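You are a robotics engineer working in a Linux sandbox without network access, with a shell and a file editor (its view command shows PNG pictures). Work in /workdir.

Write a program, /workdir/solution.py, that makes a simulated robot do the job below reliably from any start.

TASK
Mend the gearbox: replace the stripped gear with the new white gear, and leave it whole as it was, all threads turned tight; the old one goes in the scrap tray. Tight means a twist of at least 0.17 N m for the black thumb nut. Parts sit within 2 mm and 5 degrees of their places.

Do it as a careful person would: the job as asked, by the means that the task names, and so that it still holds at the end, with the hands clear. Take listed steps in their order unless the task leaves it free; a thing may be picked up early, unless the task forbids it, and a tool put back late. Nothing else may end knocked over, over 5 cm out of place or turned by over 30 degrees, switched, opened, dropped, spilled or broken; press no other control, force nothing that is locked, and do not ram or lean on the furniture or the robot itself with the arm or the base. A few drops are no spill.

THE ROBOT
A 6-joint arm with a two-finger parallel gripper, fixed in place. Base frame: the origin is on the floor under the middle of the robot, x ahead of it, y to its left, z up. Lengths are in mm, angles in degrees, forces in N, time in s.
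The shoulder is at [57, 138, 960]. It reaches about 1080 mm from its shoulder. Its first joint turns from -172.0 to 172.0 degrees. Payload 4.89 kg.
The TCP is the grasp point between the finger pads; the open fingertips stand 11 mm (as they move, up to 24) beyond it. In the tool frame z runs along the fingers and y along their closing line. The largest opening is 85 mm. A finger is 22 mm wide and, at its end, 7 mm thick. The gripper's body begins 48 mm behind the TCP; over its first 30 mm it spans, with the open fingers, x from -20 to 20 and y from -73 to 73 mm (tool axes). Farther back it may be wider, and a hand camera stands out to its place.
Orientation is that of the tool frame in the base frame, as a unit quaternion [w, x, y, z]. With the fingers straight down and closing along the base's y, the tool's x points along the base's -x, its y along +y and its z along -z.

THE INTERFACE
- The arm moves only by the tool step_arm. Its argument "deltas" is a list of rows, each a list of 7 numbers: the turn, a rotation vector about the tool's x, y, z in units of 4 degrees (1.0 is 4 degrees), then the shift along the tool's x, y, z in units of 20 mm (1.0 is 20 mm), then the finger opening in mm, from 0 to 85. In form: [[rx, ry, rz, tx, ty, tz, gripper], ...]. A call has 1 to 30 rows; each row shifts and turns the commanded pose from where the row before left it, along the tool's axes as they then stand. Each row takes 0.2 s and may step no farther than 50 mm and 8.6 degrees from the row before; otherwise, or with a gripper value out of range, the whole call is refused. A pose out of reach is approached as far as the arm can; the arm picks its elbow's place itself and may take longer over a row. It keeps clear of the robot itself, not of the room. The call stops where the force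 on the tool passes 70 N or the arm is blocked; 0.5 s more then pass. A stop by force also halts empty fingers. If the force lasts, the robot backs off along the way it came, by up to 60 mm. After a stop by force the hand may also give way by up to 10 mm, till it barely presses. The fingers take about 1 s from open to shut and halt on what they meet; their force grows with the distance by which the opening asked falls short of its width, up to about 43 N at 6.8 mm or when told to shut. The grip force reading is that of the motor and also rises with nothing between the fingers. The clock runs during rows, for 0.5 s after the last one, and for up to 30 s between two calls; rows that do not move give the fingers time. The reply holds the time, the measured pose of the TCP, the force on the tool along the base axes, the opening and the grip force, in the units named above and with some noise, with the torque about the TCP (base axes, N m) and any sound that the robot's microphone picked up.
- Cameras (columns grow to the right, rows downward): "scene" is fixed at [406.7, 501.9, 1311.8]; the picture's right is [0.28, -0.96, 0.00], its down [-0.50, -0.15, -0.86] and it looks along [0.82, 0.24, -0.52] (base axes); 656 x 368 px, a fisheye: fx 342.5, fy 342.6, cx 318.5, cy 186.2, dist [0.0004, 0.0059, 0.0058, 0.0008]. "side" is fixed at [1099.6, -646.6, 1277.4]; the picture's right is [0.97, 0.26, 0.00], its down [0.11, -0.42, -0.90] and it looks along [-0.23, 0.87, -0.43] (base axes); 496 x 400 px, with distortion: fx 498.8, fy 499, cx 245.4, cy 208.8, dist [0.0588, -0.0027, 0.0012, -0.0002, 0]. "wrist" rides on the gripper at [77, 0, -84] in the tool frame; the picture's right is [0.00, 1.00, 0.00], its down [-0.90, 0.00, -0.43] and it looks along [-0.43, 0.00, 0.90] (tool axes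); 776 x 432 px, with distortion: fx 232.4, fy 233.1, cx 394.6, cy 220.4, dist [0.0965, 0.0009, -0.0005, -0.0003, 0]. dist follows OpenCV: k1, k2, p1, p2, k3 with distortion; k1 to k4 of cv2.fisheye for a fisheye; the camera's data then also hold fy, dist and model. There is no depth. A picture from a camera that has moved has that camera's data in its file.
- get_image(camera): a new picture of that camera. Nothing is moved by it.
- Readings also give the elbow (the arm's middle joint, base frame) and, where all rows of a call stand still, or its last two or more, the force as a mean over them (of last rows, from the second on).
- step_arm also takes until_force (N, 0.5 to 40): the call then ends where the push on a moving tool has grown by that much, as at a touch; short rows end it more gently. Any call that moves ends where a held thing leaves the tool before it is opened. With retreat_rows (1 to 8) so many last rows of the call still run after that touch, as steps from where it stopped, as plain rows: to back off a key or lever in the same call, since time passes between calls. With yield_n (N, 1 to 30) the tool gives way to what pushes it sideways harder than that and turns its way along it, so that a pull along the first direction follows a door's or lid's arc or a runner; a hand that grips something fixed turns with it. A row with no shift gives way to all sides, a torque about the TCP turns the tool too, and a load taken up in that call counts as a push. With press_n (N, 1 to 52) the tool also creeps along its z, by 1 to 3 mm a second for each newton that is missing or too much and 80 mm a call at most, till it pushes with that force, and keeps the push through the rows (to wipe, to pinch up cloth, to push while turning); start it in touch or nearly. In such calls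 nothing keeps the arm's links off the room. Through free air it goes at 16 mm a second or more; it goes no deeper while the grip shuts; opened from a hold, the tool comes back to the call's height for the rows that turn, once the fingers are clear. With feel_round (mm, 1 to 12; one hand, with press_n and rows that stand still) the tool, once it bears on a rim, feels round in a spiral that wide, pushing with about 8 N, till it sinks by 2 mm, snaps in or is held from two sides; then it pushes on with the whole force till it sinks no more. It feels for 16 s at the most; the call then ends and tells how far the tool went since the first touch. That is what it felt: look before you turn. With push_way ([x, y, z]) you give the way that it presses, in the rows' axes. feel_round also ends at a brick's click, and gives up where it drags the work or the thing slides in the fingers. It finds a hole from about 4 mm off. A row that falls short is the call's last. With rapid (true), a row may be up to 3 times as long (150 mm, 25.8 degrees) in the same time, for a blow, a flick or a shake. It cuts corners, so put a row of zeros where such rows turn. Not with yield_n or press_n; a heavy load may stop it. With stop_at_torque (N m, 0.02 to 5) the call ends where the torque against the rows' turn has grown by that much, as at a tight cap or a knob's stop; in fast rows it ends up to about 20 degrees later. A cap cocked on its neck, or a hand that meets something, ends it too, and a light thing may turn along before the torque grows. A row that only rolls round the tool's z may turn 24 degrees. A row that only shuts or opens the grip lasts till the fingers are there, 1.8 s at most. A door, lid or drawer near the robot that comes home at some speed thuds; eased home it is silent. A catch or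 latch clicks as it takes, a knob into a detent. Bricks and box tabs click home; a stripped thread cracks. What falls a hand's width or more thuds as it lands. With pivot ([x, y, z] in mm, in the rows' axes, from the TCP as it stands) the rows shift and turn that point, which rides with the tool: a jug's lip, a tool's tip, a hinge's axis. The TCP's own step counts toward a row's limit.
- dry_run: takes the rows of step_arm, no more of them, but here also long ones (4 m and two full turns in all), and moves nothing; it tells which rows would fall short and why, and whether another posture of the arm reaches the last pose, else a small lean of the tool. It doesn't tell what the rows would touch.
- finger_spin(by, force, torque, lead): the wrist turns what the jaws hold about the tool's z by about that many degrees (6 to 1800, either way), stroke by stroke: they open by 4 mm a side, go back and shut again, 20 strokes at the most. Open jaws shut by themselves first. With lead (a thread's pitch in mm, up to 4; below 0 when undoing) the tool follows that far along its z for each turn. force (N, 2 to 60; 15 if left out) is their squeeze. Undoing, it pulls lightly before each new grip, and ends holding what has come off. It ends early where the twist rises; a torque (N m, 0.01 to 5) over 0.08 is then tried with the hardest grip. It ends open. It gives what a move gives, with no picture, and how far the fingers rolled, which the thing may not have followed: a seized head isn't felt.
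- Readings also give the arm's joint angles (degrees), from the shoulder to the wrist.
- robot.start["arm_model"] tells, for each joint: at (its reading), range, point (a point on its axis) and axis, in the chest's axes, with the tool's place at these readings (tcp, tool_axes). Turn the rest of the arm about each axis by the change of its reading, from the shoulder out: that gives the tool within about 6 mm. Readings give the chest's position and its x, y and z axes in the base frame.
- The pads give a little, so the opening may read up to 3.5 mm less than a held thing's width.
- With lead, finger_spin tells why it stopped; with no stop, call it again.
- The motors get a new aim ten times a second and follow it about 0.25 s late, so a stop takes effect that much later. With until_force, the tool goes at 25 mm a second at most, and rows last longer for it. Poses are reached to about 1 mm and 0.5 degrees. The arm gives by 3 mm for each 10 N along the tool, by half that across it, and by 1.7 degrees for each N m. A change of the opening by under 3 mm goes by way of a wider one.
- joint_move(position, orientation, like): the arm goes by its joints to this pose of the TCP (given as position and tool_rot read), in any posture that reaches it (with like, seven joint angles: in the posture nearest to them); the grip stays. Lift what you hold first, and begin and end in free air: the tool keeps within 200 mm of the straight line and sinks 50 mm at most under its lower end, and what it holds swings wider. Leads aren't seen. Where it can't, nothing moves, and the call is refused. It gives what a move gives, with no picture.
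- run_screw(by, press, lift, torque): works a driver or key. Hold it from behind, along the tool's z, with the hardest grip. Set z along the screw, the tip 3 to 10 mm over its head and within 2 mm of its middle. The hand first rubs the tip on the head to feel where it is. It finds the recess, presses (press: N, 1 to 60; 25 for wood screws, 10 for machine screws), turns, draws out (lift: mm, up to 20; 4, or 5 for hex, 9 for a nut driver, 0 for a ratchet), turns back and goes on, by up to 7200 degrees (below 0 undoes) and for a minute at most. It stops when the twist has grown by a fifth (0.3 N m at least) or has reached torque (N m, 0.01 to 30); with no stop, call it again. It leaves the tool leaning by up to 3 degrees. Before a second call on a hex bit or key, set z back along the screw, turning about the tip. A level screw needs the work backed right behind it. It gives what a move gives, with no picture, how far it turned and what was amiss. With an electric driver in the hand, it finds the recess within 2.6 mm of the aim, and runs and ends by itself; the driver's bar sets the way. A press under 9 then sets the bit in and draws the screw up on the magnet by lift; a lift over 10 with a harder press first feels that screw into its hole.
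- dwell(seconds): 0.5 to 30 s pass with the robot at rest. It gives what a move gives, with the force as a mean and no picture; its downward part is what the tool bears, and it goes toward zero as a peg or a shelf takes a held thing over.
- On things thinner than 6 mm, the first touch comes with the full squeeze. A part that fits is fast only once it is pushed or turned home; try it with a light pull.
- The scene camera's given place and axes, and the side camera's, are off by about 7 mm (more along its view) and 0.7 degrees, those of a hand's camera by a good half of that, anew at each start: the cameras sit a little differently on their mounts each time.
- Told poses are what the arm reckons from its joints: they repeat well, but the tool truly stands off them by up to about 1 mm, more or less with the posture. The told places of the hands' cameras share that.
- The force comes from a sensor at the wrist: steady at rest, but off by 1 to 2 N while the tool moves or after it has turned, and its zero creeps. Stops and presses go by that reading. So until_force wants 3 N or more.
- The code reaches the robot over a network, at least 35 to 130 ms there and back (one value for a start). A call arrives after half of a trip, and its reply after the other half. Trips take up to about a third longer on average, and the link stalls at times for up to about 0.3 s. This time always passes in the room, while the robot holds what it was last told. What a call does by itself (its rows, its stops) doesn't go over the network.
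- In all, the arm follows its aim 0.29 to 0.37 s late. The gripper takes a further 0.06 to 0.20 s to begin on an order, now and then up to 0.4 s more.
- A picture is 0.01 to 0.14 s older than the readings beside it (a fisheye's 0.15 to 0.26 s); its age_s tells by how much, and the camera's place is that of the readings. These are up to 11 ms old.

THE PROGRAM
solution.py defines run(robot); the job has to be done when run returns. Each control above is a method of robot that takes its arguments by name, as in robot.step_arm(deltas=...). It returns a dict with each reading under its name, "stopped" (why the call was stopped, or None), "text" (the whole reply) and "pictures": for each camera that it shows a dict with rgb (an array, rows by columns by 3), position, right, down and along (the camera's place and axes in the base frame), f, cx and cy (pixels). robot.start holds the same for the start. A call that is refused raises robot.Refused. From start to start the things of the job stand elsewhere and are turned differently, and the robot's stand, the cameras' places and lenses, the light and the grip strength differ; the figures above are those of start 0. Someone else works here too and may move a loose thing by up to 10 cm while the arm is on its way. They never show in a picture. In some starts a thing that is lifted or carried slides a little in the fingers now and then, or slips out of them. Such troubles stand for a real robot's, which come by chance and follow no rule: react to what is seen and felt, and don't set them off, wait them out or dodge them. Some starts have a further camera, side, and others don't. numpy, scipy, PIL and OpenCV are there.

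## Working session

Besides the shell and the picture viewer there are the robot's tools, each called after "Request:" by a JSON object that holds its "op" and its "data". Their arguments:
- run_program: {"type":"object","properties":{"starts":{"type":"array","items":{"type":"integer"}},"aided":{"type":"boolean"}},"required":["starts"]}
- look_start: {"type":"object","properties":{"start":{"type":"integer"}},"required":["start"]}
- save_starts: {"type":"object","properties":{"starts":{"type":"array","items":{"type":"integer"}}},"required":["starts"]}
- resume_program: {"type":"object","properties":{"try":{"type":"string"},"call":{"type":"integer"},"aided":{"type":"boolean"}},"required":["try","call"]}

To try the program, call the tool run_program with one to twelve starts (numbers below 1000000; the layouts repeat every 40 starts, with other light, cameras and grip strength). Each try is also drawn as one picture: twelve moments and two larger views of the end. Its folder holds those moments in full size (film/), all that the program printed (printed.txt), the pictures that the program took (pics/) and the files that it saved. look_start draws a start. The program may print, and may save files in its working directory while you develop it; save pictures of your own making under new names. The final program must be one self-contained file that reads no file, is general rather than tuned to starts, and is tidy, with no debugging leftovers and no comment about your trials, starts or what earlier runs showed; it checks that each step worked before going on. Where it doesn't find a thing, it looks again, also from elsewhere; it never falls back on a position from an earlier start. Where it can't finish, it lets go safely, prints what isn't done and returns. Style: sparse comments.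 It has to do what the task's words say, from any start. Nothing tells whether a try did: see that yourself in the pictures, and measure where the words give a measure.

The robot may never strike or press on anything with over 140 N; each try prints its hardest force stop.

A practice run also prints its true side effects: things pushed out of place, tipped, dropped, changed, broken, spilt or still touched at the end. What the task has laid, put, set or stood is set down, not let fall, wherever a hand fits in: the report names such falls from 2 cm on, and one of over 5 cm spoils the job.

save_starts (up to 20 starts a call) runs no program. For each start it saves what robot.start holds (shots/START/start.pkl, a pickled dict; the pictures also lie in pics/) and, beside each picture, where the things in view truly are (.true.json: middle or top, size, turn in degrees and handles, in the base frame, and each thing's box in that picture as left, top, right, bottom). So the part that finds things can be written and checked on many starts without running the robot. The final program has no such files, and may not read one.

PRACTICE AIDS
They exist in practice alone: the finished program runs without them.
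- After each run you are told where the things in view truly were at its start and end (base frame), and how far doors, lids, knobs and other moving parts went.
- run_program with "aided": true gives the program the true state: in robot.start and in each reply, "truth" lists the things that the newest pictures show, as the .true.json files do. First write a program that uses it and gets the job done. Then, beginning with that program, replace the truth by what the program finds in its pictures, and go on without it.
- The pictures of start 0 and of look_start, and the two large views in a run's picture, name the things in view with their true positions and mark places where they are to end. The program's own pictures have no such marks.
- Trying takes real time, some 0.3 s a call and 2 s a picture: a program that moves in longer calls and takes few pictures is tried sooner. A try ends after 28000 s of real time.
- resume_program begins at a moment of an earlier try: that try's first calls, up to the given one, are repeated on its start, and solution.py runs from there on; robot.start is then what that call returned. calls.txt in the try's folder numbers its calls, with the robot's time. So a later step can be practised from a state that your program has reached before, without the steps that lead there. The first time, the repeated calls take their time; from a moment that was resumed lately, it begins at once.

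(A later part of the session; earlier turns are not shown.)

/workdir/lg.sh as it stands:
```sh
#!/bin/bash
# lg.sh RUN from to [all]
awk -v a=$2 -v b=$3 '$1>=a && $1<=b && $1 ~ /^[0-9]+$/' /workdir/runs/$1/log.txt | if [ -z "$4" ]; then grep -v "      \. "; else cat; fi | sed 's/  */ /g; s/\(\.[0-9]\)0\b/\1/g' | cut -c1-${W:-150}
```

```bash
cd /workdir && cat src/p3_job.py
```

```text
# The desk

class Desk:
    """A map of where the bare desk was seen, and where something tall may stand."""

    CELL = 4.0
    RADIUS = 1100.0

    def __init__(self):
        size = 2 * round(self.RADIUS / self.CELL) + 1
        self.bare = np.zeros((size, size), np.uint8)
        self.low = np.zeros((size, size), np.uint8)

    def cells(self, points):
        index = (np.asarray(points)[..., :2] - ARM_AXIS + self.RADIUS) / self.CELL
        return np.clip(np.rint(index), 0, len(self.bare) - 1).astype(np.int32)

    def value(self, grid, points):
        cells = self.cells(points)
        return grid[cells[..., 1], cells[..., 0]]

    def add(self, view):
        middle = self.cells(view.hand) * self.CELL + ARM_AXIS - self.RADIUS
        points = lattice(at(middle, DESK), 400, self.CELL)
        colours, shown = view.colours(points), view.shows(points)
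        hue, saturation, brightness = hsv(colours)
        orange = shown & (hue > 12) & (hue < 34) & (saturation > 0.42)
        if not orange.any():
            return
        orange &= brightness > 0.72 * np.median(brightness[orange])
        # Overexposed desk counts where it runs on from the orange without an edge.
        pale = shown & (abs(hue - 38) < 13) & (saturation > 0.14) & (brightness > 0.85)
        slope = cv2.morphologyEx(cv2.blur(colours, (3, 3)), cv2.MORPH_GRADIENT, np.ones((3, 3)))
        smooth = slope.max(2) < 14
        count, patches = cv2.connectedComponents(np.uint8((orange | pale) & smooth), connectivity=4)
        orange |= pale & smooth & (np.bincount(patches[orange], minlength=count) > 200)[patches]
        trays = shown & ((hue < 12) | (abs(hue - 212) < 10)) & (saturation > 0.35)
        cells = self.cells(points)
        for grid, seen in ((self.bare, orange), (self.low, orange | trays)):
            grid[cells[..., 1], cells[..., 0]] |= cv2.morphologyEx(
                np.uint8(seen), cv2.MORPH_OPEN, np.ones((4, 4)))

    def paint(self, grid, pose, half, value):
        corners = [(a * half[0], b * half[1], 0) for a, b in ((1, 1), (1, -1), (-1, -1), (-1, 1))]
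        cv2.fillConvexPoly(grid, self.cells(to_world(pose, corners)), value)

    def room(self, grid):
        return cv2.distanceTransform(grid, cv2.DIST_L2, 5) * self.CELL

    def is_open(self, point):
        return self.value(self.low, lattice(point, 72, 8)).mean() > 0.15


# The job

class Part:
    """`seat` is its foot in the gearbox; `grip` is how far over its foot the hand holds it."""

    def __init__(self, name, shape, seat, height, half, width, grip, colour=None):
        self.name, self.shape, self.colour = name, shape, colour
        self.seat = np.array([seat[0], 0.0, seat[1]])
        self.height, self.half, self.width, self.grip = height, half, width, grip
        self.seated = True
        self.proud = 0.0
        self.phase = 0.0
        self.pose = None
        self.in_hand = np.zeros(3)
        self.twist = 0.0


def gear(name, colour, change, shaft, grip):
    height = 29.0 - 8 * shaft
    return Part(name, gear_shape(height, change), (SHAFTS[shaft], 66 - height),
                height, (26, 26), 14, grip, colour)


def best(scored):
    return max(scored, key=lambda item: item[0], default=(0, None))[1]


class Job:
    def __init__(self, robot):
        self.robot, self.arm, self.desk = robot, Arm(robot), Desk()
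        picture = robot.start["pictures"]["wrist"]
        self.rig = ((picture["position"] - self.arm.place) @ self.arm.axes,
                    self.arm.axes.T @ camera_axes(picture))
        self.mount = np.zeros(8)
        self.frame = self.tray = self.held = None
        self.attempt = 0
        self.nuts = [Part(f"{which} thumb nut", NUT, (u, 70), 12.6, (12, 12), 24, 27)
                     for which, u in zip(("left", "right"), STUDS)]
        self.cover = Part("cover", COVER, (0, 67), 3, (96, 13), 26, 26.5)
        self.green = gear("green gear", "green", RED + BLUE - 2 * GREEN, 2, 31.5)
        self.blue = gear("blue gear", "blue", RED + GREEN - BLUE, 1, 39.5)
        self.old = gear("stripped gear", "tan", RED + BLUE - 2 * GREEN, 0, 42)
        self.white = gear("white gear", "grey", -GREEN, 0, 42)
        self.white.seated = False
        self.parts = self.nuts + [self.cover, self.green, self.blue, self.old, self.white]

    def steps(self):
        out = self.nuts + [self.cover, self.green, self.blue]
        return ([("find the gearbox, the scrap tray and the white gear", self.prepare, ())]
                + [(f"take off the {p.name}", self.transfer, (p, self.park)) for p in out]
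                + [("scrap the stripped gear", self.transfer, (self.old, self.scrap))]
                + [(f"fit the {p.name}", self.transfer, (p, self.fit_part))
                   for p in [self.white] + out[::-1]]
                + [("check the finished work", self.inspect, ())])

    # Choosing where to stand

    def tall_room(self):
        low = self.desk.low.copy()
        for part in self.parts:
            if part.pose is not None and not part.seated:
                self.desk.paint(low, part.pose, np.add(part.half, 12), 1)
        self.desk.paint(low, self.tray, (64, 64), 1)
        low = cv2.morphologyEx(low, cv2.MORPH_CLOSE, np.ones((7, 7)))
        self.desk.paint(low, self.frame, (108, 40), 0)
        return self.desk.room(low)

    def crowding(self, room, places, heading):
        """How close the hand and its camera come to tall things at these places."""
        spots = (((0, 48), 35, 1.0), ((0, -48), 35, 1.0), ((-85, 0), 50, 0.4))
        return sum(weight * np.maximum(need - self.desk.value(
            room, places + turn(heading) @ (*spot, 0)), 0) for spot, need, weight in spots)

    def strain(self, place, heading):
        """How far the wrist must roll, and how far past the arm's limits the pose lies."""
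        wrist = self.arm.wrist_for(place, heading)
        return (abs(wrist - self.arm.wrist) / 40 + 10 * max(abs(wrist) - 160, 0)
                + 10 * max(apart(place, ARM_AXIS) - UPRIGHT_REACH + 20, 0))

    def best_heading(self, point, headings, penalty=0.0):
        room = self.tall_room()
        costs = [self.crowding(room, point[:3], h) + self.strain(point, h) for h in headings]
        return headings[np.argmin(np.add(costs, penalty))]

    def work_heading(self):
        yaw = self.frame[3]
        return yaw if abs(self.arm.wrist_for(self.frame, yaw)) < 150 else yaw + 180

    def pick_heading(self, part):
        pose = part.pose
        if part is self.cover:
            return self.best_heading(pose, pose[3] + np.array([0.0, 180.0]), [0, 30])
        # A gear is taken so that its pinion's teeth end up where they were.
        penalty = abs(wrap(HEADINGS, 36)) if part in (self.white, self.blue) else 0
        return self.best_heading(pose, pose[3] + HEADINGS, penalty)

    def floor_room(self, part):
        """How much free floor lies round each spot of the bare desk and of the spares tray."""
        rooms = []
        for grid in (self.desk.bare.copy(), self.desk.low & ~self.desk.bare):
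            for other in self.parts:
                if not other.seated and other is not part:
                    self.desk.paint(grid, other.pose, np.add(other.half, 10), 0)
            self.desk.paint(grid, self.frame, (116, 48), 0)
            self.desk.paint(grid, self.tray, (58, 58), 0)
            rooms.append(self.desk.room(grid))
        return np.maximum(*rooms)

    def parking_place(self, part, leaning):
        floor, tall = self.floor_room(part), self.tall_room()
        seat = to_world(self.frame, part.seat)
        places = lattice(at(seat, DESK), 540, 6).reshape(-1, 3)
        places = places[abs(apart(places, ARM_AXIS) - 660) < 210]
        in_spares = self.desk.value(self.desk.bare, places) == 0
        places[in_spares, 2] += TRAY_FLOOR
        cost = apart(places, seat) + 2 * np.maximum(apart(places, ARM_AXIS) - 800, 0)
        cost += 600 * in_spares * (part is not self.white)
        length, width = part.half
        needs = [((u, 0, 0), width + 18) for u in np.linspace(width - length, length - width, 9)]
        needs += [((0, v, 0), 24) for v in (-part.width, part.width)]
        options = []
        for angle in (0,) if leaning else range(-90, 90, 15):
            heading = self.arm.heading if leaning else self.work_heading() + angle
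            spare = np.min([self.desk.value(floor, places + turn(heading) @ spot) - need
                            for spot, need in needs], axis=0)
            if spare.max() >= -10 and abs(self.arm.wrist_for(seat, heading)) < 130:
                merit = (np.minimum(3 * np.minimum(spare, 15), 100 * spare) - cost - abs(angle) / 4
                         - 6 * self.crowding(tall, places, heading) - 1e4 * (spare < -10))
                options.append((merit.max(), np.r_[places[merit.argmax()], heading]))
        return best(options)

    # Looking

    def look(self):
        arm = self.arm
        picture = self.robot.get_image(camera="wrist")["pictures"]["wrist"]
        return View(picture, arm.place, arm.opening, self.rig, self.mount)

    def look_from(self, place, heading):
        self.arm.go(within_reach(place), heading)
        return self.look()

    def look_down(self, point, offset):
        """A close view of the point, with the hand on the side where the gearbox is."""
        places = at(point, TRAVEL) + offset * direction(HEADINGS)
        costs = [self.strain(*stop) + apart(stop[0], self.frame) / 8
                 for stop in zip(places, HEADINGS)]
        return self.look_from(places[np.argmin(costs)], HEADINGS[np.argmin(costs)])

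    def survey(self, stops):
        for angle, radius in stops:
            view = self.look_from(at(ARM_AXIS, SURVEY_HEIGHT) + radius * direction(angle), angle)
            self.hide_held(view)
            self.desk.add(view)
            yield view

    def frame_shape(self):
        if all(nut.seated for nut in self.nuts):
            return GEARBOX
        if self.cover.seated:
            return COVERED_FRAME
        return GEARED_FRAME if self.old.seated or self.white.seated else FRAME

    def spot_frame(self, view, centre, radius):
        shape = self.frame_shape()
        for rough, pose in scan(view, shape, at(centre, DESK), radius, 2):
            if rough > 0.3:
                pose, score = fit_loosely(view, shape, pose, 12)
                if score > 0.6 and view.shows(pose[None, :3])[0]:
                    yield score, np.r_[pose[:2], DESK, pose[3]]
                    return

    def spot_tray(self, view, centre, radius):
        for rough, pose in scan(view, TRAY, at(centre, DESK), radius):
            pose, score = fit([view], TRAY, pose)
            if rough + score > 1.1 and colour_name(view, pose[:3] + 4 * UP, 38) == "red":
                yield rough + score, pose

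    def spot_part(self, part, view, centre, radius):
        for rough, pose in scan(view, part.shape, at(centre, DESK + 2), radius, 6):
            if part.colour:
                pose, score = find_teeth(view, pose)
                if score > 0.5 and colour_name(view, pose[:3] + 6 * UP, 18) == part.colour:
                    yield score, pose
            elif rough > 0.45:
                pose, score = fit([view], part.shape, pose)
                if (score > (0.65 if part is self.cover else 0.74)
                        and colour_name(view, pose[:3] + part.height * UP, 7) == "grey"):
                    yield score, pose

    def spot_either_side(self, view, centre, radius):
        """The cover, also where it lies overturned and shows no red mark."""
        yield from self.spot_part(self.cover, view, centre, radius)
        for rough, pose in scan(view, OVERTURNED_COVER, at(centre, DESK), radius):
            pose, score = fit([view], OVERTURNED_COVER, pose, (9, 9, 2, 9))
            marks = {colour_name(view, to_world(pose, (u, 0, 14)), 4) for u in (-63, 63)}
            if rough > 0.45 and score > 0.72 and marks == {"grey"}:
                yield score, np.r_[pose, 180, 0]

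    def leads(self, spot, near):
        """Where a thing may be: where it was, then what shows from higher up, then farther off."""
        def likely(view, centre):
            found = [(apart(pose, near) / 400 - score, pose)
                     for score, pose in spot(view, centre, 280) if self.desk.is_open(pose)]
            return [pose for _, pose in sorted(found, key=lambda item: item[0])[:2]]

        yield near
        for step in ((0, 0), (-70, 0), (0, -70)):
            view = self.look_from(at(near[:2] + step, SURVEY_HEIGHT), bearing(near))
            self.hide_held(view)
            yield from likely(view, near)
        for view in self.survey(NEAR_SURVEY + WIDE_SURVEY):
            yield from likely(view, view.hand)

    def search(self, name, spot, near, offset=CAMERA_OFFSET):
        """Follow the leads until a close view has the thing in its middle."""
        for point in self.leads(spot, near):
            for _ in range(3):
                view = self.look_down(point, offset)
                self.hide_held(view)
                pose = best((score - apart(pose, point) / 200, pose)
                            for score, pose in spot(view, point, 120))
                if pose is None:
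                    break
                if apart(pose, point) < 15:
                    return view, pose
                point = pose
        raise Stuck(f"the {name} is nowhere in sight")

    def find_frame(self):
        self.frame = self.search("gearbox", self.spot_frame, self.frame, 40)[1]

    def find_tray(self):
        view, self.tray = self.search("scrap tray", self.spot_tray, self.tray)
        return view

    def prepare(self):
        spotters = (self.spot_frame, self.spot_tray, partial(self.spot_part, self.white))
        found, views = [[], [], []], []
        for stops in (NEAR_SURVEY, WIDE_SURVEY):
            for view in self.survey(stops):
                views.append(view)
                for hits, spot in zip(found, spotters):
                    hits += spot(view, view.hand, 300)
            if all(found):
                break
        else:
            raise Stuck("they aren't all in sight")
        self.frame, self.tray, self.white.pose = map(best, found)
        self.arm.open_space = self.frame
        self.calibrate()
        self.desk = Desk()
        for view in views:
            view.set_mount(self.mount)
            self.desk.add(view)

    def calibrate(self):
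        """Measure the gearbox and the camera's mount from views all round."""
        for _ in range(3):
            self.find_frame()
            stops = [(to_world(self.frame, (u, 0, z)), self.frame[3] + angle) for u, z, angle in
                     ((-85, 120, 0), (85, 120, 0), (0, 115, 90), (0, 190, 90),
                      (85, 120, 180), (-85, 120, 180), (0, 115, 270))]
            stops.sort(key=lambda stop: self.arm.wrist_for(self.frame, stop[1]))
            views = [self.look_from(*stop) for stop in stops]
            mount, pose, score = fit_mount(views, GEARBOX, self.frame)
< truncated lines 322-458 >
...ed = False
        arm.level(TRAVEL)

    def retrieve_cover(self):
        """Take the cover if it lies tilted or on top of something, as after a fall."""
        arm, cover = self.arm, self.cover
        pose = best(self.spot_fallen_cover(cover.pose))
        if pose is None or (pose[2] < DESK + 4 and abs(pose[4]) < 10 and abs(pose[5]) < 1.2):
            return False
        cover.pose = pose[:4]
        heading = self.pick_heading(cover)
        # Shutting the fingers sets the last of the roll right.
        roll = np.clip(pose[4] - np.clip(pose[4], -15, 15), -45, 45)
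        axes = axes_of([*pose[:4], roll, pose[5]]) @ hand_axes(heading - pose[3])
        place = to_world(pose, 7 * UP) - 18 * axes[:, 2]
        before = place - 30 * axes[:, 2]
        arm.go(at(before, TRAVEL), heading)
        arm.send(arm.turn_rows(axes))
        arm.send(arm.rows(before - arm.aim, stride=5) + arm.rows(place - before, stride=3),
                 until_force=6)
        if np.linalg.norm(arm.place - place) > 8:
            raise Blocked
        arm.grip(0)
        self.held = cover
        self.lift_off(cover)
        arm.send(arm.turn_rows(hand_axes(heading)))
        self.note_grip(cover, np.r_[arm.place - 25 * UP, pose[3]])
        return True

    def turn_over(self, pose):
        """Let the cover swing down from a loose grip on one end, and lay it down the other way."""
        arm, room = self.arm, self.tall_room()
        ends = [(pose[:3] + 26 * UP + 90 * direction(h), h) for h in (pose[3], pose[3] + 180)]
        end, heading = min(ends, key=lambda stop: self.crowding(room, *stop) + self.strain(*stop))
        arm.go(at(end, TRAVEL), heading)
        if arm.lower(end[2], 4):
            raise Blocked
        arm.grip(self.cover.width - 0.6 - 0.2 * self.attempt)
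        swing = [(0, 150, 0), (40, 195, -20), (50, 195, 30)]
        swing += [(180 * y, 170 * x, 30 * x) for x, y, _ in direction(np.arange(20.0, 91.0, 10.0))]
        rows = []
        for back, up, lean in swing:
            place = within_reach(end - back * direction(heading) + up * UP)
            rows += arm.rows(place - arm.aim,
                             rotation_between(arm.aim_axes, hand_axes(heading, lean)), 10, 4)
        arm.send(rows, until_force=15)
        arm.lower(end[2])
        self.let_go(self.cover)

    def drag_clear(self, pose):
        """Draw the cover by a flange away from whatever keeps the fingers off it."""
        arm, room = self.arm, self.tall_room()
        heading = min((pose[3] - 90, pose[3] + 90),
                      key=lambda angle: self.desk.value(room, pose[:3] + 40 * direction(angle)))
        arm.go(at(pose, TRAVEL) + 6 * direction(heading), heading)
        if arm.lower(DESK + 45) or not arm.lower(DESK + 28, 1, 4):
            return
        arm.send(arm.rows(-20 * direction(heading), stride=4), press_n=5)

    def regrip_nut(self, nut, wrist, place):
        """Open, roll back and shut again; give the force and twist read with open jaws."""
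        arm = self.arm
        self.held = None
        arm.grip(nut.width + 9)
        unloaded = arm.force[2], arm.torque
        arm.send(arm.rows(spin=(0, 0, wrist - arm.wrist), swing=23.9) + arm.rows(place - arm.aim))
        self.close_on(nut)
        return unloaded

    def on_thread(self, unloaded):
        """A light pull tells whether the nut is held by its stud."""
        rises = (0, 0.8, 0.8, 0.8, 0.8, 1, 1.5, 2.5)
        return any(unloaded - self.arm.feel(rise)[0] > 2.1 for rise in rises)

    def unscrew(self, nut):
        arm = self.arm
        home, risen = arm.aim - nut.proud * UP, nut.proud
        if nut.proud and not self.on_thread(self.regrip_nut(nut, arm.wrist, arm.aim)[0]):
            return
        for _ in range(12):
            unloaded, _ = self.regrip_nut(nut, ROLL_LIMIT, home + risen * UP)
            risen = min(risen + THREAD_PITCH * ROLL_LIMIT / 180, 6.0)
            arm.roll(-ROLL_LIMIT - arm.wrist, home[2] + risen + 0.5 - arm.aim[2])
            if (risen > 4 or self.attempt) and not self.on_thread(unloaded):
                return
        raise Stuck("the nut doesn't come off")

    def pick_up(self, part):
        arm = self.arm
        arm.jaws = part.width + 16.0
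        spot = partial(self.spot_part, part)
        if part is self.cover and self.attempt:
            spot = self.spot_either_side
            if self.retrieve_cover():
                raise Askew
        view, pose = self.search(part.name, spot, part.pose,
                                 40 if part is self.cover else CAMERA_OFFSET)
        if part in (self.white, self.blue):
            pose[3] = pinion_yaw(view, pose)
        part.pose = pose[:4]
        if axes_of(pose)[2, 2] < 0:
            self.turn_over(pose)
            raise Lost
        excess = apart(pose, ARM_AXIS) - UPRIGHT_REACH
        lean = min(4 + excess / 4, 35) if excess > 0 and part is not self.cover else 0.0
        heading = bearing(pose) if lean else self.pick_heading(part)
        axes = hand_axes(heading, lean)
        offset = (part.grip - 20 + lean / 10) * UP - 20 * axes[:, 2]
        arm.go(within_reach(at(pose[:3] + offset, TRAVEL - 14), lean), heading, lean)
        if arm.lower(pose[2] + offset[2] + 16):
            raise Blocked
        arm.settle(pose[:3] + offset, axes, lever=0)
        pose, score = fit([view, self.look()], part.shape, pose, (9, 9, 9, 3), (4, 2.5, 1.5, 1.5))
        floor = DESK + TRAY_FLOOR * (pose[2] > DESK + TRAY_FLOOR / 2)
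        if score < 0.5:
            raise Lost
        pose[2] += np.clip((floor - pose[2]) / 2, -1, 1)
        self.grasp(part, pose[:3] + offset, axes)
        self.note_grip(part, self.measure_held(part, self.look(), pose))
        arm.level(TRAVEL)
        if lean:
            raise Askew

    # Putting

    def let_go(self, part):
        arm = self.arm
        self.held = None
        arm.grip(min(max(part.width + 14, arm.opening + 4), 85))
        arm.level(max(TRAVEL, arm.aim[2]))

    def set_down(self, part, floor, slack):
        """Lower the part and let go, unless it meets something over `slack` above the floor."""
        arm = self.arm
        z = floor + arm.place[2] - self.held_pose(part)[2]
        touched = arm.lower(z + 8, force=6) or arm.lower(z - 12, 1.2, 4)
        if not touched or arm.place[2] > z + slack:
            arm.level(TRAVEL)
            return False
        part.pose = self.held_pose(part)
        self.let_go(part)
        return True

    def park(self, part):
        arm = self.arm
        lean = lean_of(arm.aim_axes)
        lean *= lean > 3
        if self.parking_place(part, lean > 0) is None:
            list(self.survey(WIDE_SURVEY))
        for slack in (5, 15, 25, 25):
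            place = self.parking_place(part, lean > 0)
            if place is None:
                break
            arm.go(at(place, TRAVEL), place[3], lean)
            if self.set_down(part, place[2], slack):
                return True
            for grid in (self.desk.bare, self.desk.low):
                self.desk.paint(grid, place, (8, 8), 0)
        raise Stuck("there's no free place on the desk")

    def scrap(self, part):
        for slack in (8, 8, 25):
            self.find_tray()
            inward = np.clip(apart(self.tray, ARM_AXIS) - UPRIGHT_REACH, 0, 18)
            place = at(self.tray, TRAVEL) - inward * direction(bearing(self.tray))
            lean = max(apart(place, ARM_AXIS) - UPRIGHT_REACH - 1, 0) / 4
            self.arm.go(place, bearing(place) if lean else self.best_heading(place, HEADINGS), lean)
            if self.set_down(part, DESK + TRAY_FLOOR, slack):
                return self.is_scrapped()
        raise Askew

    def bring_over(self, part):
        """Carry the part over its seat and see that it hasn't slid in the fingers."""
        period = 15 if part.colour else 360
        for _ in range(3):
            self.track_frame()
            heading, seat = self.work_heading(), self.seat_pose(part)
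            if part not in self.nuts:
                heading += wrap(seat[3] - part.twist - heading, period)
            view = self.look_from(at(seat, TRAVEL), heading)
            expected = self.held_pose(part)
            expected[:2] -= part.height * self.arm.axes[:2, 2]
            slide = (self.measure_held(part, view, expected) - expected)[:3]
            if np.linalg.norm(slide) < 1:
                part.in_hand += slide @ self.arm.axes / 2
            elif self.attempt < 3:
                raise Askew
            if self.frame_stands(view):
                break
        return heading

    def fit_part(self, part):
        """Try the seat, then ever wider round it, until the part goes on."""
        arm = self.arm
        heading = self.bring_over(part)
        seat = to_world(self.frame, part.seat)
        over_tips = DESK + (70.5 if part.colour else 76) + part.in_hand[2] + 3
        if part in self.nuts:
            force_drag, torque_drag = self.wind_back()
            heading = heading_of(arm.aim_axes)
        arm.lower(over_tips)
        nudges = [np.zeros(3)] + [r * direction(heading + a) for r, angles in (
            (0.9, (0, 180, 90, 270)), (1.7, (0, 180, 45, 135, 225, 315))) for a in angles]
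        for nudge in nudges[:5] if part in self.nuts else nudges:
            arm.settle(seat + nudge, hand_axes(heading), part.in_hand, part.half[0])
            if part in self.nuts:
                part.seated = self.start_nut(part, seat, force_drag)
            elif not arm.lower(over_tips - 8, 1, 4):
                part.seated = self.push_home(part, seat, heading)
                break
            if part.seated:
                self.tighten(part, seat, torque_drag)
                break
            arm.level(over_tips)
            if part in self.nuts:
                arm.roll(-ROLL_LIMIT - arm.wrist)
        if not part.seated:
            arm.level(TRAVEL, 6)
            raise Askew
        part.pose = self.seat_pose(part)
        self.let_go(part)
        return self.is_home(part)

    def push_home(self, part, seat, heading):
        """Slide the part down; turn a gear by little steps until its teeth go in."""
        arm = self.arm
        z = seat[2] + part.in_hand[2]
        if arm.aim[2] > z + 14:
            arm.lower(z + 10, 3, 6)
        for angle in (0, 2.5, -2.5, 5, -5, 7.5, 1.2, -1.2, 3.7, -3.7, 6.2, -6.2):
            if angle:
                axes = hand_axes(heading + (angle if part.colour else angle / 12))
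                arm.send(arm.rows(2 * UP) + arm.turn_rows(axes))
            arm.lower(z - 4, 1.2, 5)
            if arm.place[2] < z + 2:
                break
        else:
            return False
        follower = {self.white: self.blue, self.blue: self.green}.get(part)
        if follower:
            follower.phase = -wrap(arm.heading + part.twist - self.frame[3], 36) * 10 / 24
        return True

    def wind_back(self):
        """Roll to the start of a stroke; give what a stroke in free air adds to force and twist."""
        arm = self.arm
        readings = []
        for wrist in (ROLL_LIMIT, -ROLL_LIMIT):
            arm.roll(wrist - arm.wrist)
            readings.append(arm.feel())
        return readings[0] - readings[1]

    def start_nut(self, nut, seat, drag):
        arm = self.arm
        arm.lower(seat[2] + nut.in_hand[2] + 1, 0.7, 3)
        arm.level(arm.aim[2] - 1.2)
        arm.roll(ROLL_LIMIT - arm.wrist, -0.7)
        return self.on_thread(drag)

    def tighten(self, nut, seat, drag):
        """Run the nut down in quick strokes until it bears on the cover."""
        arm = self.arm
        home, third = seat + nut.grip * UP, 2 * ROLL_LIMIT / 3
        for stroke in range(10):
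            place = home + max(4 - 0.75 * stroke, 0) * UP
            self.regrip_nut(nut, -ROLL_LIMIT, place)
            bears = any(arm.roll(third, -THREAD_PITCH * third / 360,
                                 stop_at_torque=0.09 + max(drag / 3, 0)) for _ in range(3))
            if bears and self.twist_tight(nut, place, drag):
                return
        raise Stuck("the nut doesn't get tight")

    def twist_tight(self, nut, place, drag):
        """Turn by little steps until three in a row take well over the twist asked for."""
        arm = self.arm
        wrist = arm.wrist
        _, unloaded = self.regrip_nut(nut, min(wrist, 80), place)
        twists = []
        for _ in range(20):
            arm.roll(4)
            twists.append(arm.torque - unloaded - drag * (arm.wrist - wrist) / (2 * ROLL_LIMIT))
            if sum(twists[-3:]) / 3 > 1.5 * TIGHT:
                return True
        return False

    # The whole

    def transfer(self, part, put):
        """Take the part from wherever it is and put it; begin again if that goes wrong."""
        for attempt in range(8):
            self.attempt = attempt
            take = self.take_out if part.seated else self.pick_up
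            try:
                try:
                    take(part)
                    if put(part):
                        return
                except Askew:
                    if self.park(part) and put == self.park:
                        return
            except Lost as trouble:
                if isinstance(trouble, Blocked) and part is self.cover and not part.seated:
                    self.drag_clear(part.pose)
                if self.held:
                    part.pose = self.held_pose(part)
                self.let_go(part)
                if apart(part.pose, self.seat_pose(part)) < 40:
                    self.is_home(part)
        raise Stuck(f"the {part.name} keeps going astray")

    def inspect(self):
        self.arm.jaws = 85.0
        if not self.is_scrapped():
            self.transfer(self.old, self.scrap)
        if not all(self.is_home(part) for part in self.nuts):
            raise Stuck("the cover isn't screwed down")

    def withdraw(self):
        """Set down what is still held, if need be where it came from, and lift the hand clear."""
        arm, part = self.arm, self.held
        with suppress(Stuck, Lost):
            if self.held and not part.seated:
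                self.park(part)
        with suppress(Stuck, Lost):
            if self.held and not part.seated:
                arm.go(at(part.pose, TRAVEL), part.pose[3] - part.twist, lean_of(arm.aim_axes))
                arm.lower(DESK + 24, force=5)
        if part or arm.jaws == 0:
            self.let_go(part or self.cover)
        arm.level(max(arm.aim[2], TRAVEL + 30))


def run(robot):
    job = Job(robot)
    steps = job.steps()
    try:
        while steps:
            _, action, arguments = steps[0]
            action(*arguments)
            steps.pop(0)
    except (Stuck, robot.Refused, ValueError, cv2.error) as trouble:
        print(f"Stopped: {trouble}. Not done: " + "; ".join(step[0] for step in steps))
    try:
        job.withdraw()
    except (Stuck, robot.Refused) as trouble:
        print(f"The hand couldn't be lifted clear: {trouble}.")
```

```bash
cd /workdir && sed -n 318,462p src/p3_job.py
```

```text
                      (85, 120, 180), (-85, 120, 180), (0, 115, 270))]
            stops.sort(key=lambda stop: self.arm.wrist_for(self.frame, stop[1]))
            views = [self.look_from(*stop) for stop in stops]
            mount, pose, score = fit_mount(views, GEARBOX, self.frame)
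            if score > 0.6:
                self.mount, self.frame = mount, pose
                return
        raise Stuck("the views of the gearbox don't agree")

    def track_frame(self, side=90.0):
        """Measure the gearbox from its label's side, where a picture shows it whole."""
        for _ in range(3):
            heading = self.frame[3] + side
            view = self.look_from(at(self.frame, TRAVEL) + 38 * direction(heading), heading)
            self.hide_held(view)
            pose, score = fit([view], self.frame_shape(), self.frame, (9, 9, 0.3, 9))
            if score > 0.6 and apart(pose, self.frame) < 4:
                self.frame = np.r_[pose[:2], DESK, pose[3]]
                return view
            self.find_frame()
        raise Stuck("the gearbox can't be measured")

    def frame_stands(self, view):
        self.hide_held(view)
        match = Match(view, self.frame_shape(), self.frame, 2.5)
        return match.shown < 25 or match.close > 0.4 * match.shown

    def seat_pose(self, part, proud=0.0):
        return np.r_[to_world(self.frame, part.seat + proud * UP), self.frame[3] + part.phase]

    def spot_seated(self, part, view):
        for proud in (0.0, 3.5, 7.0):
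            pose, teeth = self.seat_pose(part, proud), 0.5
            if part.colour:
                pose, teeth = find_teeth(view, pose, 0.0)
            pose, score = fit([view], part.shape, pose, (0.1, 0.1, 3, 0.2), (2.5, 1.5, 1.5))
            if score + teeth > (1.2 if part is self.cover else 1.1):
                yield score + teeth, pose

    def is_home(self, part):
        """Look whether the part is on its shaft or studs, and all the way down."""
        part.seated = False
        for side in (90.0, 50.0):
            pose = best(self.spot_seated(part, self.track_frame(side)))
            if pose is not None:
                proud = pose[2] - DESK - part.seat[2]
                part.seated, part.proud = True, proud * (proud > (3.5 if part.colour else 1.8))
                if not part.proud:
                    return True
        return False

    def spot_fallen_cover(self, near):
        for heading in self.frame[3] + np.array([90.0, 50.0]):
            view = self.look_from(at(near, TRAVEL) + 38 * direction(heading), heading)
            seeds = [np.r_[pose, roll, 0] for z in (2, 14, 36, 48, 60, 72)
                     for _, pose in scan(view, FALLEN_COVER, at(near, DESK + z), 90, 2)
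                     for roll in (0, 40, -40)]
            for seed in seeds:
                pose, score = fit([view], FALLEN_COVER, seed, (9, 9, 9, 9, 15, 9), WIDE_REACHES)
                if score > 0.7 and colour_name(view, to_world(pose, (-63, 0, 3)), 3) != "grey":
                    yield score, pose

    def is_scrapped(self):
        for _ in range(2):
            pose = best(self.spot_part(self.old, self.find_tray(), self.tray, 40))
            if pose is not None and abs(to_body(self.tray, pose[:3])[:2]).max() < 30:
                return True
        return False

    def hide_held(self, view):
        if self.held:
            (u, v), pose = np.add(self.held.half, 2), self.held_pose(self.held)
            pose[3] = self.arm.heading
            view.mask(to_world(pose, [(a * u, b * v, z) for a in (-1, 1) for b in (-1, 1)
                                      for z in (0, 14)]))

    def held_pose(self, part):
        arm = self.arm
        return np.r_[arm.place + arm.axes @ part.in_hand, arm.heading + part.twist]

    def measure_held(self, part, view, pose):
        """Where the part is between the fingers; `pose`, centred in them, if that doesn't show."""
        across = self.arm.axes[:, 1]
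        pose = pose - np.r_[across, 0] * ((pose[:3] - self.arm.place) @ across)
        if part is self.cover:
            fits = [fit([view], COVER, pose + (0, 0, z, 0), (3, 3, 0, 2), (5, 3, 1.5, 1.5))
                    for z in (0, -3, 3, -6, 6, -9)]
        else:
            fits = [find_bore(view, pose, part.height, self.arm.heading)]
        return best([(0.6, pose)] + [(score - 0.1 * (abs(found[2] - pose[2]) > 1), found)
                                     for found, score in fits])

    # Taking

    def close_on(self, part):
        self.arm.grip(0)
        if not part.width - 4.5 < self.arm.opening < part.width + 2:
            raise Lost
        self.held = part

    def note_grip(self, part, pose):
        arm = self.arm
        part.pose = pose
        part.in_hand = (pose[:3] - arm.place) @ arm.axes
        part.twist = pose[3] - arm.heading

    def grasp(self, part, place, axes):
        arm = self.arm
        arm.settle(place, axes, lever=part.half[0])
        if arm.lower(place[2], 3) and arm.place[2] > place[2] + 2.5:
            raise Blocked
        self.close_on(part)

    def take_out(self, part):
        arm = self.arm
        arm.jaws = part.width + 14.0
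        for _ in range(3):
            self.track_frame()
            heading = self.work_heading()
            part.pose = pose = self.seat_pose(part, part.proud)
            if self.frame_stands(self.look_from(at(pose, TRAVEL - 14), heading)):
                break
        if part in self.nuts:
            arm.roll(-ROLL_LIMIT - arm.wrist)
            heading = heading_of(arm.aim_axes)
        if arm.lower(pose[2] + part.grip + 18):
            raise Lost
        self.grasp(part, pose[:3] + part.grip * UP, hand_axes(heading))
        self.note_grip(part, pose)
        if part in self.nuts:
            self.unscrew(part)
        self.lift_off(part)

    def lift_off(self, part):
        arm = self.arm
        z = arm.place[2]
        snagged = arm.send(arm.rows((78 - part.seat[2]) * UP, stride=4), until_force=8)
        if snagged or arm.force[2] < -5:
            arm.lower(z, 2, 15)
            raise Lost
        part.seated = False
        arm.level(TRAVEL)

    def retrieve_cover(self):
        """Take the cover if it lies tilted or on top of something, as after a fall."""
```

```bash
cd /workdir && cat src/p2_arm.py; ls runs/044_start7838; cat runs/044_start7838/printed.txt | head -30; cat /tmp/x2.py
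```

```text
# The arm

class Stuck(Exception):
    """The job can't go on."""


class Lost(Exception):
    """The part isn't in the fingers."""


class Blocked(Lost):
    """Something keeps the fingers off the part."""


class Askew(Exception):
    """The part sits badly in the fingers and wants a new grip."""


def hand_axes(heading, lean=0.0):
    """Fingers down, the camera trailing `heading`, the tips leaning toward it."""
    return turn(heading) @ np.diag([-1.0, 1.0, -1.0]) @ small_turn([0.0, -lean, 0.0])


def heading_of(axes):
    return np.degrees(np.arctan2(-axes[0, 1], axes[1, 1]))


def lean_of(axes):
    return np.degrees(np.arcsin(axes[:, 2] @ direction(heading_of(axes))))


def rotation_between(start, end):
    return Rotation.from_matrix(start.T @ end).as_rotvec(degrees=True)


def within_reach(place, lean=0.0):
    reach = UPRIGHT_REACH + 4 * lean - 0.45 * max(place[2] - TRAVEL, 0)
    return place - max(apart(place, ARM_AXIS) - reach, 0) * direction(bearing(place))


class Arm:
    """Moves in base coordinates, and keeps track of the pose that it has commanded."""

    def __init__(self, robot):
        self.robot = robot
        self.jaws = 85.0
        self.read(robot.start)
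        self.aim, self.aim_axes = self.place, self.axes
        self.open_space = self.place

    def read(self, reply):
        self.place = np.array(reply["position"], float)
        self.axes = Rotation.from_quat(np.roll(reply["tool_rot"], -1)).as_matrix()
        self.heading = heading_of(self.axes)
        self.force = np.array(reply.get("mean force", reply["contact_force"]), float)
        self.torque = reply["ft_torque"][2]
        self.opening = reply["opening"]
        self.wrist = reply["joint angles"][-1]

    def send(self, rows, **limits):
        """Run rows; tell whether something stopped them."""
        for first in range(0, len(rows), 30):
            reply = self.robot.step_arm(deltas=rows[first:first + 30], **limits)
            self.read(reply)
            empty = self.jaws == 0 and (self.opening < 2 or "left the tool" in reply["text"])
            if empty or reply["stopped"] or "out of reach" in reply["text"]:
                self.aim, self.aim_axes = self.place, self.axes
                if empty:
                    raise Lost
                if reply["stopped"] and not limits:
                    raise Stuck(f"the arm was stopped: {reply['stopped']}")
                return bool(reply["stopped"])
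        return False

    def rest(self, count):
        return [[0.0] * 6 + [self.jaws]] * count

    def rows(self, shift=(0, 0, 0), spin=(0, 0, 0), stride=35.0, swing=8.0):
        count = int(np.ceil(max(np.linalg.norm(shift) / stride, np.linalg.norm(spin) / swing, 1)))
        spin = np.divide(spin, count)
        rows = []
        for step in np.diff(np.outer(np.arange(count + 1) / count, shift).round(1), axis=0):
            rows.append([*(spin / 4).tolist(), *(step @ self.aim_axes / 20).tolist(), self.jaws])
            self.aim, self.aim_axes = self.aim + step, self.aim_axes @ small_turn(spin)
        return rows

    def turn_rows(self, axes):
        return self.rows(spin=rotation_between(self.aim_axes, axes))

    def roll(self, angle, rise=0.0, swing=23.9, **limits):
        return self.send(self.rows(rise * UP, (0, 0, angle), swing=swing), **limits)

    def wrist_for(self, place, heading):
        """The last joint's angle with the hand at that place and heading."""
        return wrap(self.wrist + bearing(place) - bearing(self.place) + self.heading - heading)

    def go(self, place, heading, lean=0.0):
        """Up, across and down; a long roll is made at the end that has more room."""
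        if self.aim[2] < min(place[2], TRAVEL) - 1:
            self.level(min(place[2], TRAVEL))
        wrist = self.wrist_for(place, heading)
        heading += wrist - np.clip(wrist, -ROLL_LIMIT, ROLL_LIMIT)
        origin, start, first_lean = self.aim, heading_of(self.aim_axes), lean_of(self.aim_axes)
        roll = self.wrist_for(place, heading) - self.wrist - bearing(place) + bearing(self.place)
        roll += wrap(start - heading - roll)
        way = at(place, max(place[2], min(origin[2], TRAVEL))) - origin
        count = int(max(np.linalg.norm(way) / 35, abs(lean - first_lean) / 7)) + 1
        on_the_way = np.clip(roll, -7.5 * count, 7.5 * count)
        early = late = 0.0
        if lean or (first_lean < 3
                    and apart(origin, self.open_space) < apart(place, self.open_space)):
            early = roll - on_the_way
        else:
            late = roll - on_the_way
        rows = self.rows(spin=(0, 0, early), swing=23.9) if early else []
        for share in np.arange(1, count + 1) / count:
            axes = hand_axes(start - early - share * on_the_way,
                             first_lean + share * (lean - first_lean))
            rows += self.rows(origin + share * way - self.aim,
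                              rotation_between(self.aim_axes, axes), 45, 8.4)
        rows += self.rows(spin=(0, 0, late), swing=23.9) if late else []
        self.send(rows + self.rows(place - self.aim) + self.rest(1))
        self.aim = self.place + np.clip(self.aim - self.place, -0.7, 0.7)

    def level(self, z, stride=25.0):
        self.send(self.rows((z - self.aim[2]) * UP, stride=stride))

    def lower(self, z, stride=5.0, force=8.0):
        """Go down to `z` or to a touch; tell whether it touched."""
        return self.send(self.rows((z - self.aim[2]) * UP, stride=stride), until_force=force)

    def settle(self, target, axes, point=(0, 0, 0), lever=10.0):
        """Nudge until the readings put `point` of the hand on `target`."""
        for _ in range(5):
            miss = at(target - self.place - self.axes @ point, 0)
            twist = rotation_between(self.axes, axes)
            if apart(miss, (0, 0)) + lever * abs(np.radians(twist[2])) < 0.3 + lever / 600:
                break
            self.send(self.rows(0.8 * miss, 0.7 * twist) + self.rest(1))

    def grip(self, opening):
        self.jaws = float(opening)
        self.send(self.rest(1))

    def feel(self, rise=0.0):
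        """Rise a little and give the steady upward force and twist on the hand."""
        self.send(self.rows(rise * UP) + self.rest(4))
        return np.array([self.force[2], self.torque])
calls.txt
film
film.png
log.txt
pics
printed.txt
solution.py
state3.pkl
v10.pkl
v12.pkl
v14.pkl
v25.pkl
v28.pkl
v30.pkl
v32.pkl
v4.pkl
v43.pkl
v45.pkl
v6.pkl
v8.pkl
16 Blocked @turn_over:1099 ([623.36 534.09 749.81   4.87 180.     0.  ])
39 Lost @pick_up:1165 (cover)
52 Askew @pick_up:1157 (cover)
end 58 441.2

_transfer=Job.transfer
def _transfer3(s,part,put):
    if part is s.cover and put==s.park:
        def gone(p):
            p.seated=False; p.pose=np.array([620,450,860,-5.]); del s.take_out; raise Lost
        s.take_out=gone
    _transfer(s,part,put)
Job.transfer=_transfer3
```

```bash
cd /workdir && W=220 ./lg.sh 044_start7838 20 70 all | head -120
```

```text
20 360 . lower 18 (624.0 528.2 786.2) q6 118.1 F [0.1, 0.1, 0.5] T [0.01, 0.02, 0.0] o 41.6 0.2 row 13: the force on the tool changed by as much 
21 361 . drag_clear 5 (622.1 547.8 786.1) q6 119.4 F [0.0, -2.7, 6.2] T [-0.04, 0.03, -0.01] o 42.1 0.6 
22 363 . grip 1 (621.9 548.0 786.1) q6 119.4 F [-0.02, -0.3, 0.07] T [0.0, -0.03, -0.03] o 45.5 0.1 
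23 365 . level 4 (621.6 547.9 883.1) q6 119.4 F [-0.4, 0.4, -0.8] T [-0.03, -0.04, -0.06] o 45.5 0.0 
23 365 > pick_up cover
23 365 > retrieve_cover
24 367 . go 10 (622.7 572.0 882.6) q6 -52.9 F [5.35, 4.99, -7.17] T [-0.62, 0.67, 0.12] o 41.6 0.0 
25 367 TRUE gearbox cover (621.0, 552.0, 750.0, 5.0, 180)
25 367 TRUE black thumb nut (534.0, 570.0, 750.0, -87.0, 0)
25 367 = fit (v25) S164 [650.36 552.09 786. 186. 40. 0. ] -> ([644.24 553.21 787.97 176.22 49.54 13.26] 0.51)
26 370 . level 1 (623.4 572.3 885.5) q6 -52.9 F [5.3, 5.0, -7.6] T [-0.65, 0.64, 0.11] o 42.1 0.1 
27 372 . go 5 (647.6 563.0 885.8) q6 -15.0 F [4.1, 4.46, -5.75] T [-0.54, 0.51, 0.09] o 42.1 0.0 
28 372 = fit (v28) S164 [614.36 555.09 752. 186. -40. 0. ] -> ([608.92 553.29 758.7 181.81 -5.47 13.6 ] 0.51)
28 372 = retrieve_cover -> False
28 372 > search cover spot_either_side [623.36 534.09 749.81 4.87] 40
29 376 . go 10 (623.3 494.4 885.9) q6 121.0 F [-0.02, 0.21, -0.36] T [-0.05, 0.01, -0.03] o 42.1 0.1 
30 376 = fit (v30) S84 [623.36 552.09 750. 4. ] -> ([621.49 551.73 749.91 4.76] 1.0)
30 376 = fit (v30) S84 [638.36 552.09 750. 6. ] -> ([638.64 553.12 750.15 4.77] 0.56)
30 376 = fit (v30) S84 [608.36 552.09 750. 6. ] -> ([608.56 550.65 749.67 4.69] 0.7)
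30 376 = fit (v30) S84 [650.36 555.09 750. 4. ] -> ([649.48 554.03 748.71 4.76] 0.63)
31 378 . go 3 (621.6 511.9 886.0) q6 122.2 F [0.2, -0.01, -0.24] T [0.05, 0.01, -0.03] o 41.6 0.0 
32 378 = fit (v32) S84 [621.49 551.73 750. 2. ] -> ([621.6 551.82 750.14 4.78] 1.0)
32 378 = fit (v32) S84 [636.49 554.73 750. 6. ] -> ([635. 553.12 751.1 4.81] 0.5)
32 378 = fit (v32) S84 [606.49 551.73 750. 6. ] -> ([608.22 550.75 750.59 4.84] 0.53)
32 378 = search cover spot_either_side [623.36 534.09 749.81 4.87] -> (v32 [621.6 551.82 750.14 4.78 180. 0. ])
32 378 > turn_over [621.6 551.82 750.14 4.78 180. 0. ]
33 381 . go 9 (711.0 559.3 885.8) q6 27.2 F [2.8, 3.01, -3.61] T [-0.35, 0.33, 0.05] o 42.1 0.0 
34 387 . lower 28 (711.2 559.2 776.2) q6 27.2 F [0.5, 0.2, 0.0] T [-0.04, 0.05, 0.03] o 41.6 0.0 
35 388 . grip 1 (711.2 559.2 776.1) q6 27.2 F [0.26, 0.01, 0.5] T [0.0, 0.01, 0.04] o 25.5 3.2 
36 397 . turn_over 30 (680.5 556.5 959.0) q6 25.4 F [0.3, 0.3, -0.8] T [-0.01, 0.05, -0.02] o 26.0 3.7 REACH
37 400 . lower 30 (680.1 555.8 927.4) q6 25.4 F [0.1, -0.2, -1.0] T [0.02, 0.01, -0.01] o 26.0 3.4 row 9: the force on the tool changed by as much a 
38 401 . grip 1 (680.0 555.8 927.7) q6 25.4 F [-0.06, -0.28, -0.56] T [0.06, -0.03, 0.01] o 39.6 0.0 
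39 402 . level 1 (680.0 555.8 927.7) q6 25.4 F [-0.13, -0.35, -0.44] T [0.03, -0.01, 0.02] o 39.6 0.1 
39 402 !! Lost @pick_up:1165 (cover)
40 403 . grip 1 (680.0 556.5 927.7) q6 25.4 F [0.03, -0.16, -0.36] T [0.0, 0.03, 0.02] o 43.7 0.1 
41 404 . level 1 (680.0 556.5 927.8) q6 25.4 F [0.2, 0.03, -0.2] T [-0.01, 0.01, 0.02] o 43.7 0.0 
41 404 > pick_up cover
41 404 > retrieve_cover
42 407 . go 11 (621.8 590.2 886.9) q6 -52.4 F [2.98, 1.94, -3.96] T [-0.21, 0.38, 0.1] o 41.6 0.2 
43 407 TRUE gearbox cover (706.0, 535.0, 750.0, -15.0, 5)
43 407 = fit (v43) S164 [708.6 536.82 752. 346. 0. 0. ] -> ([705.17 536.95 755.59 345.07 4.94 -2.91] 1.0)
43 407 = fit (v43) S164 [708.6 536.82 752. 346. 40. 0. ] -> ([705.17 536.96 755.57 345.08 5.03 -2.93] 1.0)
43 407 = fit (v43) S164 [708.6 536.82 752. 346. -40. 0. ] -> ([705.23 536.98 755.55 345.16 5.49 -2.43] 0.94)
43 407 = fit (v43) S164 [708.6 551.82 752. 0. 0. 0. ] -> ([707.46 552.15 754.32 0.06 -4.99 0.89] 0.52)
43 407 = fit (v43) S164 [708.6 551.82 752. 0. 40. 0. ] -> ([706.8 551.81 753.11 -0.73 -3.02 -0.07] 0.51)
43 407 = fit (v43) S164 [708.6 551.82 752. 0. -40. 0. ] -> ([707.39 552.35 753.94 0.1 -1.99 1.44] 0.6)
43 407 = fit (v43) S164 [702.6 533.82 764. 346. 0. 0. ] -> ([705.17 536.95 755.59 345.07 4.86 -2.93] 1.0)
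43 407 = fit (v43) S164 [702.6 533.82 764. 346. 40. 0. ] -> ([705.18 536.96 755.57 345.07 5.04 -2.93] 1.0)
43 407 = fit (v43) S164 [702.6 533.82 764. 346. -40. 0. ] -> ([705.17 536.96 755.59 345.06 4.82 -2.92] 1.0)
43 407 = fit (v43) S164 [705.6 545.82 764. 354. 0. 0. ] -> ([706.62 546.46 758.06 354.06 27.39 -3.85] 0.64)
43 407 = fit (v43) S164 [705.6 545.82 764. 354. 40. 0. ] -> ([706.63 545.69 756.3 352.84 21.16 -2.14] 0.62)
43 407 = fit (v43) S164 [705.6 545.82 764. 354. -40. 0. ] -> ([706.38 544.54 758.04 352.13 -14.85 -3.95] 0.62)
43 407 = fit (v43) S164 [702.6 533.82 786. 346. 0. 0. ] -> ([704.14 536.11 771.95 344.78 -9.42 -10. ] 0.66)
43 407 = fit (v43) S164 [702.6 533.82 786. 346. 40. 0. ] -> ([703.99 535.59 771.1 346.34 27.42 -10.47] 0.67)
43 407 = fit (v43) S164 [702.6 533.82 786. 346. -40. 0. ] -> ([703.91 535.02 769.3 343.94 -5.45 -9.48] 0.7)
43 407 = fit (v43) S164 [702.6 530.82 798. 346. 0. 0. ] -> ([702.88 534.73 781.82 343.97 -12.32 -13.45] 0.64)
43 407 = fit (v43) S164 [702.6 530.82 798. 346. 40. 0. ] -> ([702.27 534.36 783.84 347.8 32.35 -15.72] 0.55)
43 407 = fit (v43) S164 [702.6 530.82 798. 346. -40. 0. ] -> ([703.07 533.7 778.91 343.04 -13.22 -11.94] 0.56)
43 407 = fit (v43) S164 [702.6 545.82 798. 0. 40. 0. ] -> ([703.3 547.55 792.57 0.34 49.21 -5.05] 0.52)
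43 407 = fit (v43) S164 [702.6 545.82 798. 0. -40. 0. ] -> ([705.09 548.13 778.67 -5.62 -28.25 -12.7 ] 0.54)
44 410 . go 5 (646.4 581.2 886.1) q6 -13.8 F [1.19, 0.9, -2.23] T [-0.15, 0.19, 0.07] o 41.6 0.1 
45 410 = fit (v45) S164 [708.6 536.82 752. 344. 0. 0. ] -> ([706.02 537.14 755.3 345.03 4.91 -2.83] 1.0)
45 410 = fit (v45) S164 [708.6 536.82 752. 344. 40. 0. ] -> ([706.07 537.27 755.25 345.09 7.39 -2.93] 0.99)
45 410 = fit (v45) S164 [708.6 536.82 752. 344. -40. 0. ] -> ([705.99 537.1 755.35 345.01 4.03 -2.82] 1.0)
45 410 = fit (v45) S164 [708.6 551.82 752. 358. 0. 0. ] -> ([704.16 550.96 764.37 357.22 33.98 3.65] 0.66)
45 410 = fit (v45) S164 [708.6 551.82 752. 358. 40. 0. ] -> ([705.36 549.81 759.7 354.99 37.41 4.2 ] 0.62)
45 410 = fit (v45) S164 [708.6 551.82 752. 358. -40. 0. ] -> ([710.28 551.91 744.78 357.66 4.6 -0.9 ] 0.56)
45 410 = fit (v45) S164 [702.6 536.82 764. 344. 0. 0. ] -> ([706.05 537.22 755.26 345.07 6.63 -2.93] 0.99)
45 410 = fit (v45) S164 [702.6 536.82 764. 344. 40. 0. ] -> ([706. 537.15 755.32 345.03 5.02 -2.84] 1.0)
45 410 = fit (v45) S164 [702.6 536.82 764. 344. -40. 0. ] -> ([706.05 537.21 755.25 345.06 6.32 -2.93] 1.0)
45 410 = fit (v45) S164 [705.6 551.82 764. 358. 0. 0. ] -> ([703.62 551.73 770.5 358.41 34.69 2.06] 0.68)
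45 410 = fit (v45) S164 [705.6 551.82 764. 358. 40. 0. ] -> ([704.69 549.93 767.73 357.24 39.11 -0.51] 0.66)
45 410 = fit (v45) S164 [705.6 551.82 764. 358. -40. 0. ] -> ([709.28 554.52 753.41 357.07 -47.1 -4.32] 0.54)
45 410 = fit (v45) S164 [699.6 533.82 786. 346. 0. 0. ] -> ([704.68 536.15 766.38 344.39 -0.14 -9.97] 0.7)
45 410 = fit (v45) S164 [699.6 533.82 786. 346. 40. 0. ] -> ([704.55 536.47 767.89 346.2 23.7 -11.24] 0.73)
45 410 = fit (v45) S164 [699.6 533.82 786. 346. -40. 0. ] -> ([704.94 536.42 764.92 344.57 0.84 -9.38] 0.68)
45 410 = fit (v45) S164 [696.6 533.82 798. 346. 0. 0. ] -> ([700.84 535.76 788.05 346.89 -21.7 -6.56] 0.51)
45 410 = fit (v45) S164 [696.6 533.82 798. 346. -40. 0. ] -> ([704.17 534.97 767.74 343.29 -1.08 -10.99] 0.79)
45 410 = fit (v45) S164 [696.6 545.82 810. 0. 40. 0. ] -> ([697.91 546.2 800.32 -1.56 49.57 -6.48] 0.53)
46 414 . go 7 (702.0 538.0 885.7) q6 45.5 F [-1.22, -0.87, 0.47] T [0.12, -0.13, -0.02] o 41.6 0.0 
47 415 . retrieve_cover 1 (701.9 537.6 885.9) q6 46.0 F [-1.0, -0.8, 0.2] T [0.03, -0.15, 0.02] o 41.6 0.1 
48 421 . retrieve_cover 27 (705.4 537.4 780.0) q6 45.8 F [0.0, -0.2, 0.6] T [0.03, 0.01, -0.01] o 41.6 0.1 
49 423 . grip 1 (705.4 537.5 780.3) q6 45.9 F [0.01, -0.41, 0.56] T [0.07, 0.02, -0.02] o 26.0 37.0 
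50 424 . lift_off 3 (705.0 537.1 791.2) q6 45.9 F [0.2, 0.4, -1.0] T [-0.02, 0.04, -0.01] o 26.0 36.4 
51 426 . level 4 (704.7 537.3 885.8) q6 45.9 F [0.0, 0.2, -1.0] T [0.0, 0.02, -0.02] o 26.0 37.2 
52 427 . retrieve_cover 1 (704.5 536.8 885.9) q6 45.3 F [0.0, 0.2, -0.9] T [-0.02, 0.02, -0.01] o 26.0 36.6 
52 427 = retrieve_cover -> True
52 427 !! Askew @pick_up:1157 (cover)
52 427 > park cover
52 427 = parking_place cover False -> [577.71 366.13 750. -15.88]
52 427 = parking_place cover False -> [577.71 366.13 750. -15.88]
53 429 . go 9 (578.2 366.2 885.3) q6 38.8 F [-0.12, -0.1, -0.5] T [-0.04, 0.01, 0.0] o 26.0 36.5 
54 434 . lower 21 (579.0 366.3 782.6) q6 38.8 F [-0.4, -0.5, -0.2] T [0.06, -0.07, 0.03] o 26.0 36.9 
55 437 . lower 17 (578.6 366.3 774.9) q6 38.7 F [0.8, 0.2, 1.0] T [0.01, 0.23, -0.04] o 26.0 36.5 row 10: the force on the tool changed by as much 
56 438 . grip 1 (578.5 366.3 774.9) q6 38.7 F [0.47, 0.29, 0.07] T [-0.05, 0.06, -0.02] o 40.5 0.1 
57 440 . level 5 (578.2 366.1 886.0) q6 38.7 F [0.0, 0.2, -0.9] T [-0.03, 0.01, -0.04] o 40.5 0.1 
57 440 = set_down cover 750.0 5 -> True
57 440 = park cover -> True
58 441 . level 2 (578.4 366.7 916.0) q6 38.8 F [0.7, 0.5, -1.0] T [-0.08, 0.12, -0.02] o 40.5 0.1 
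```

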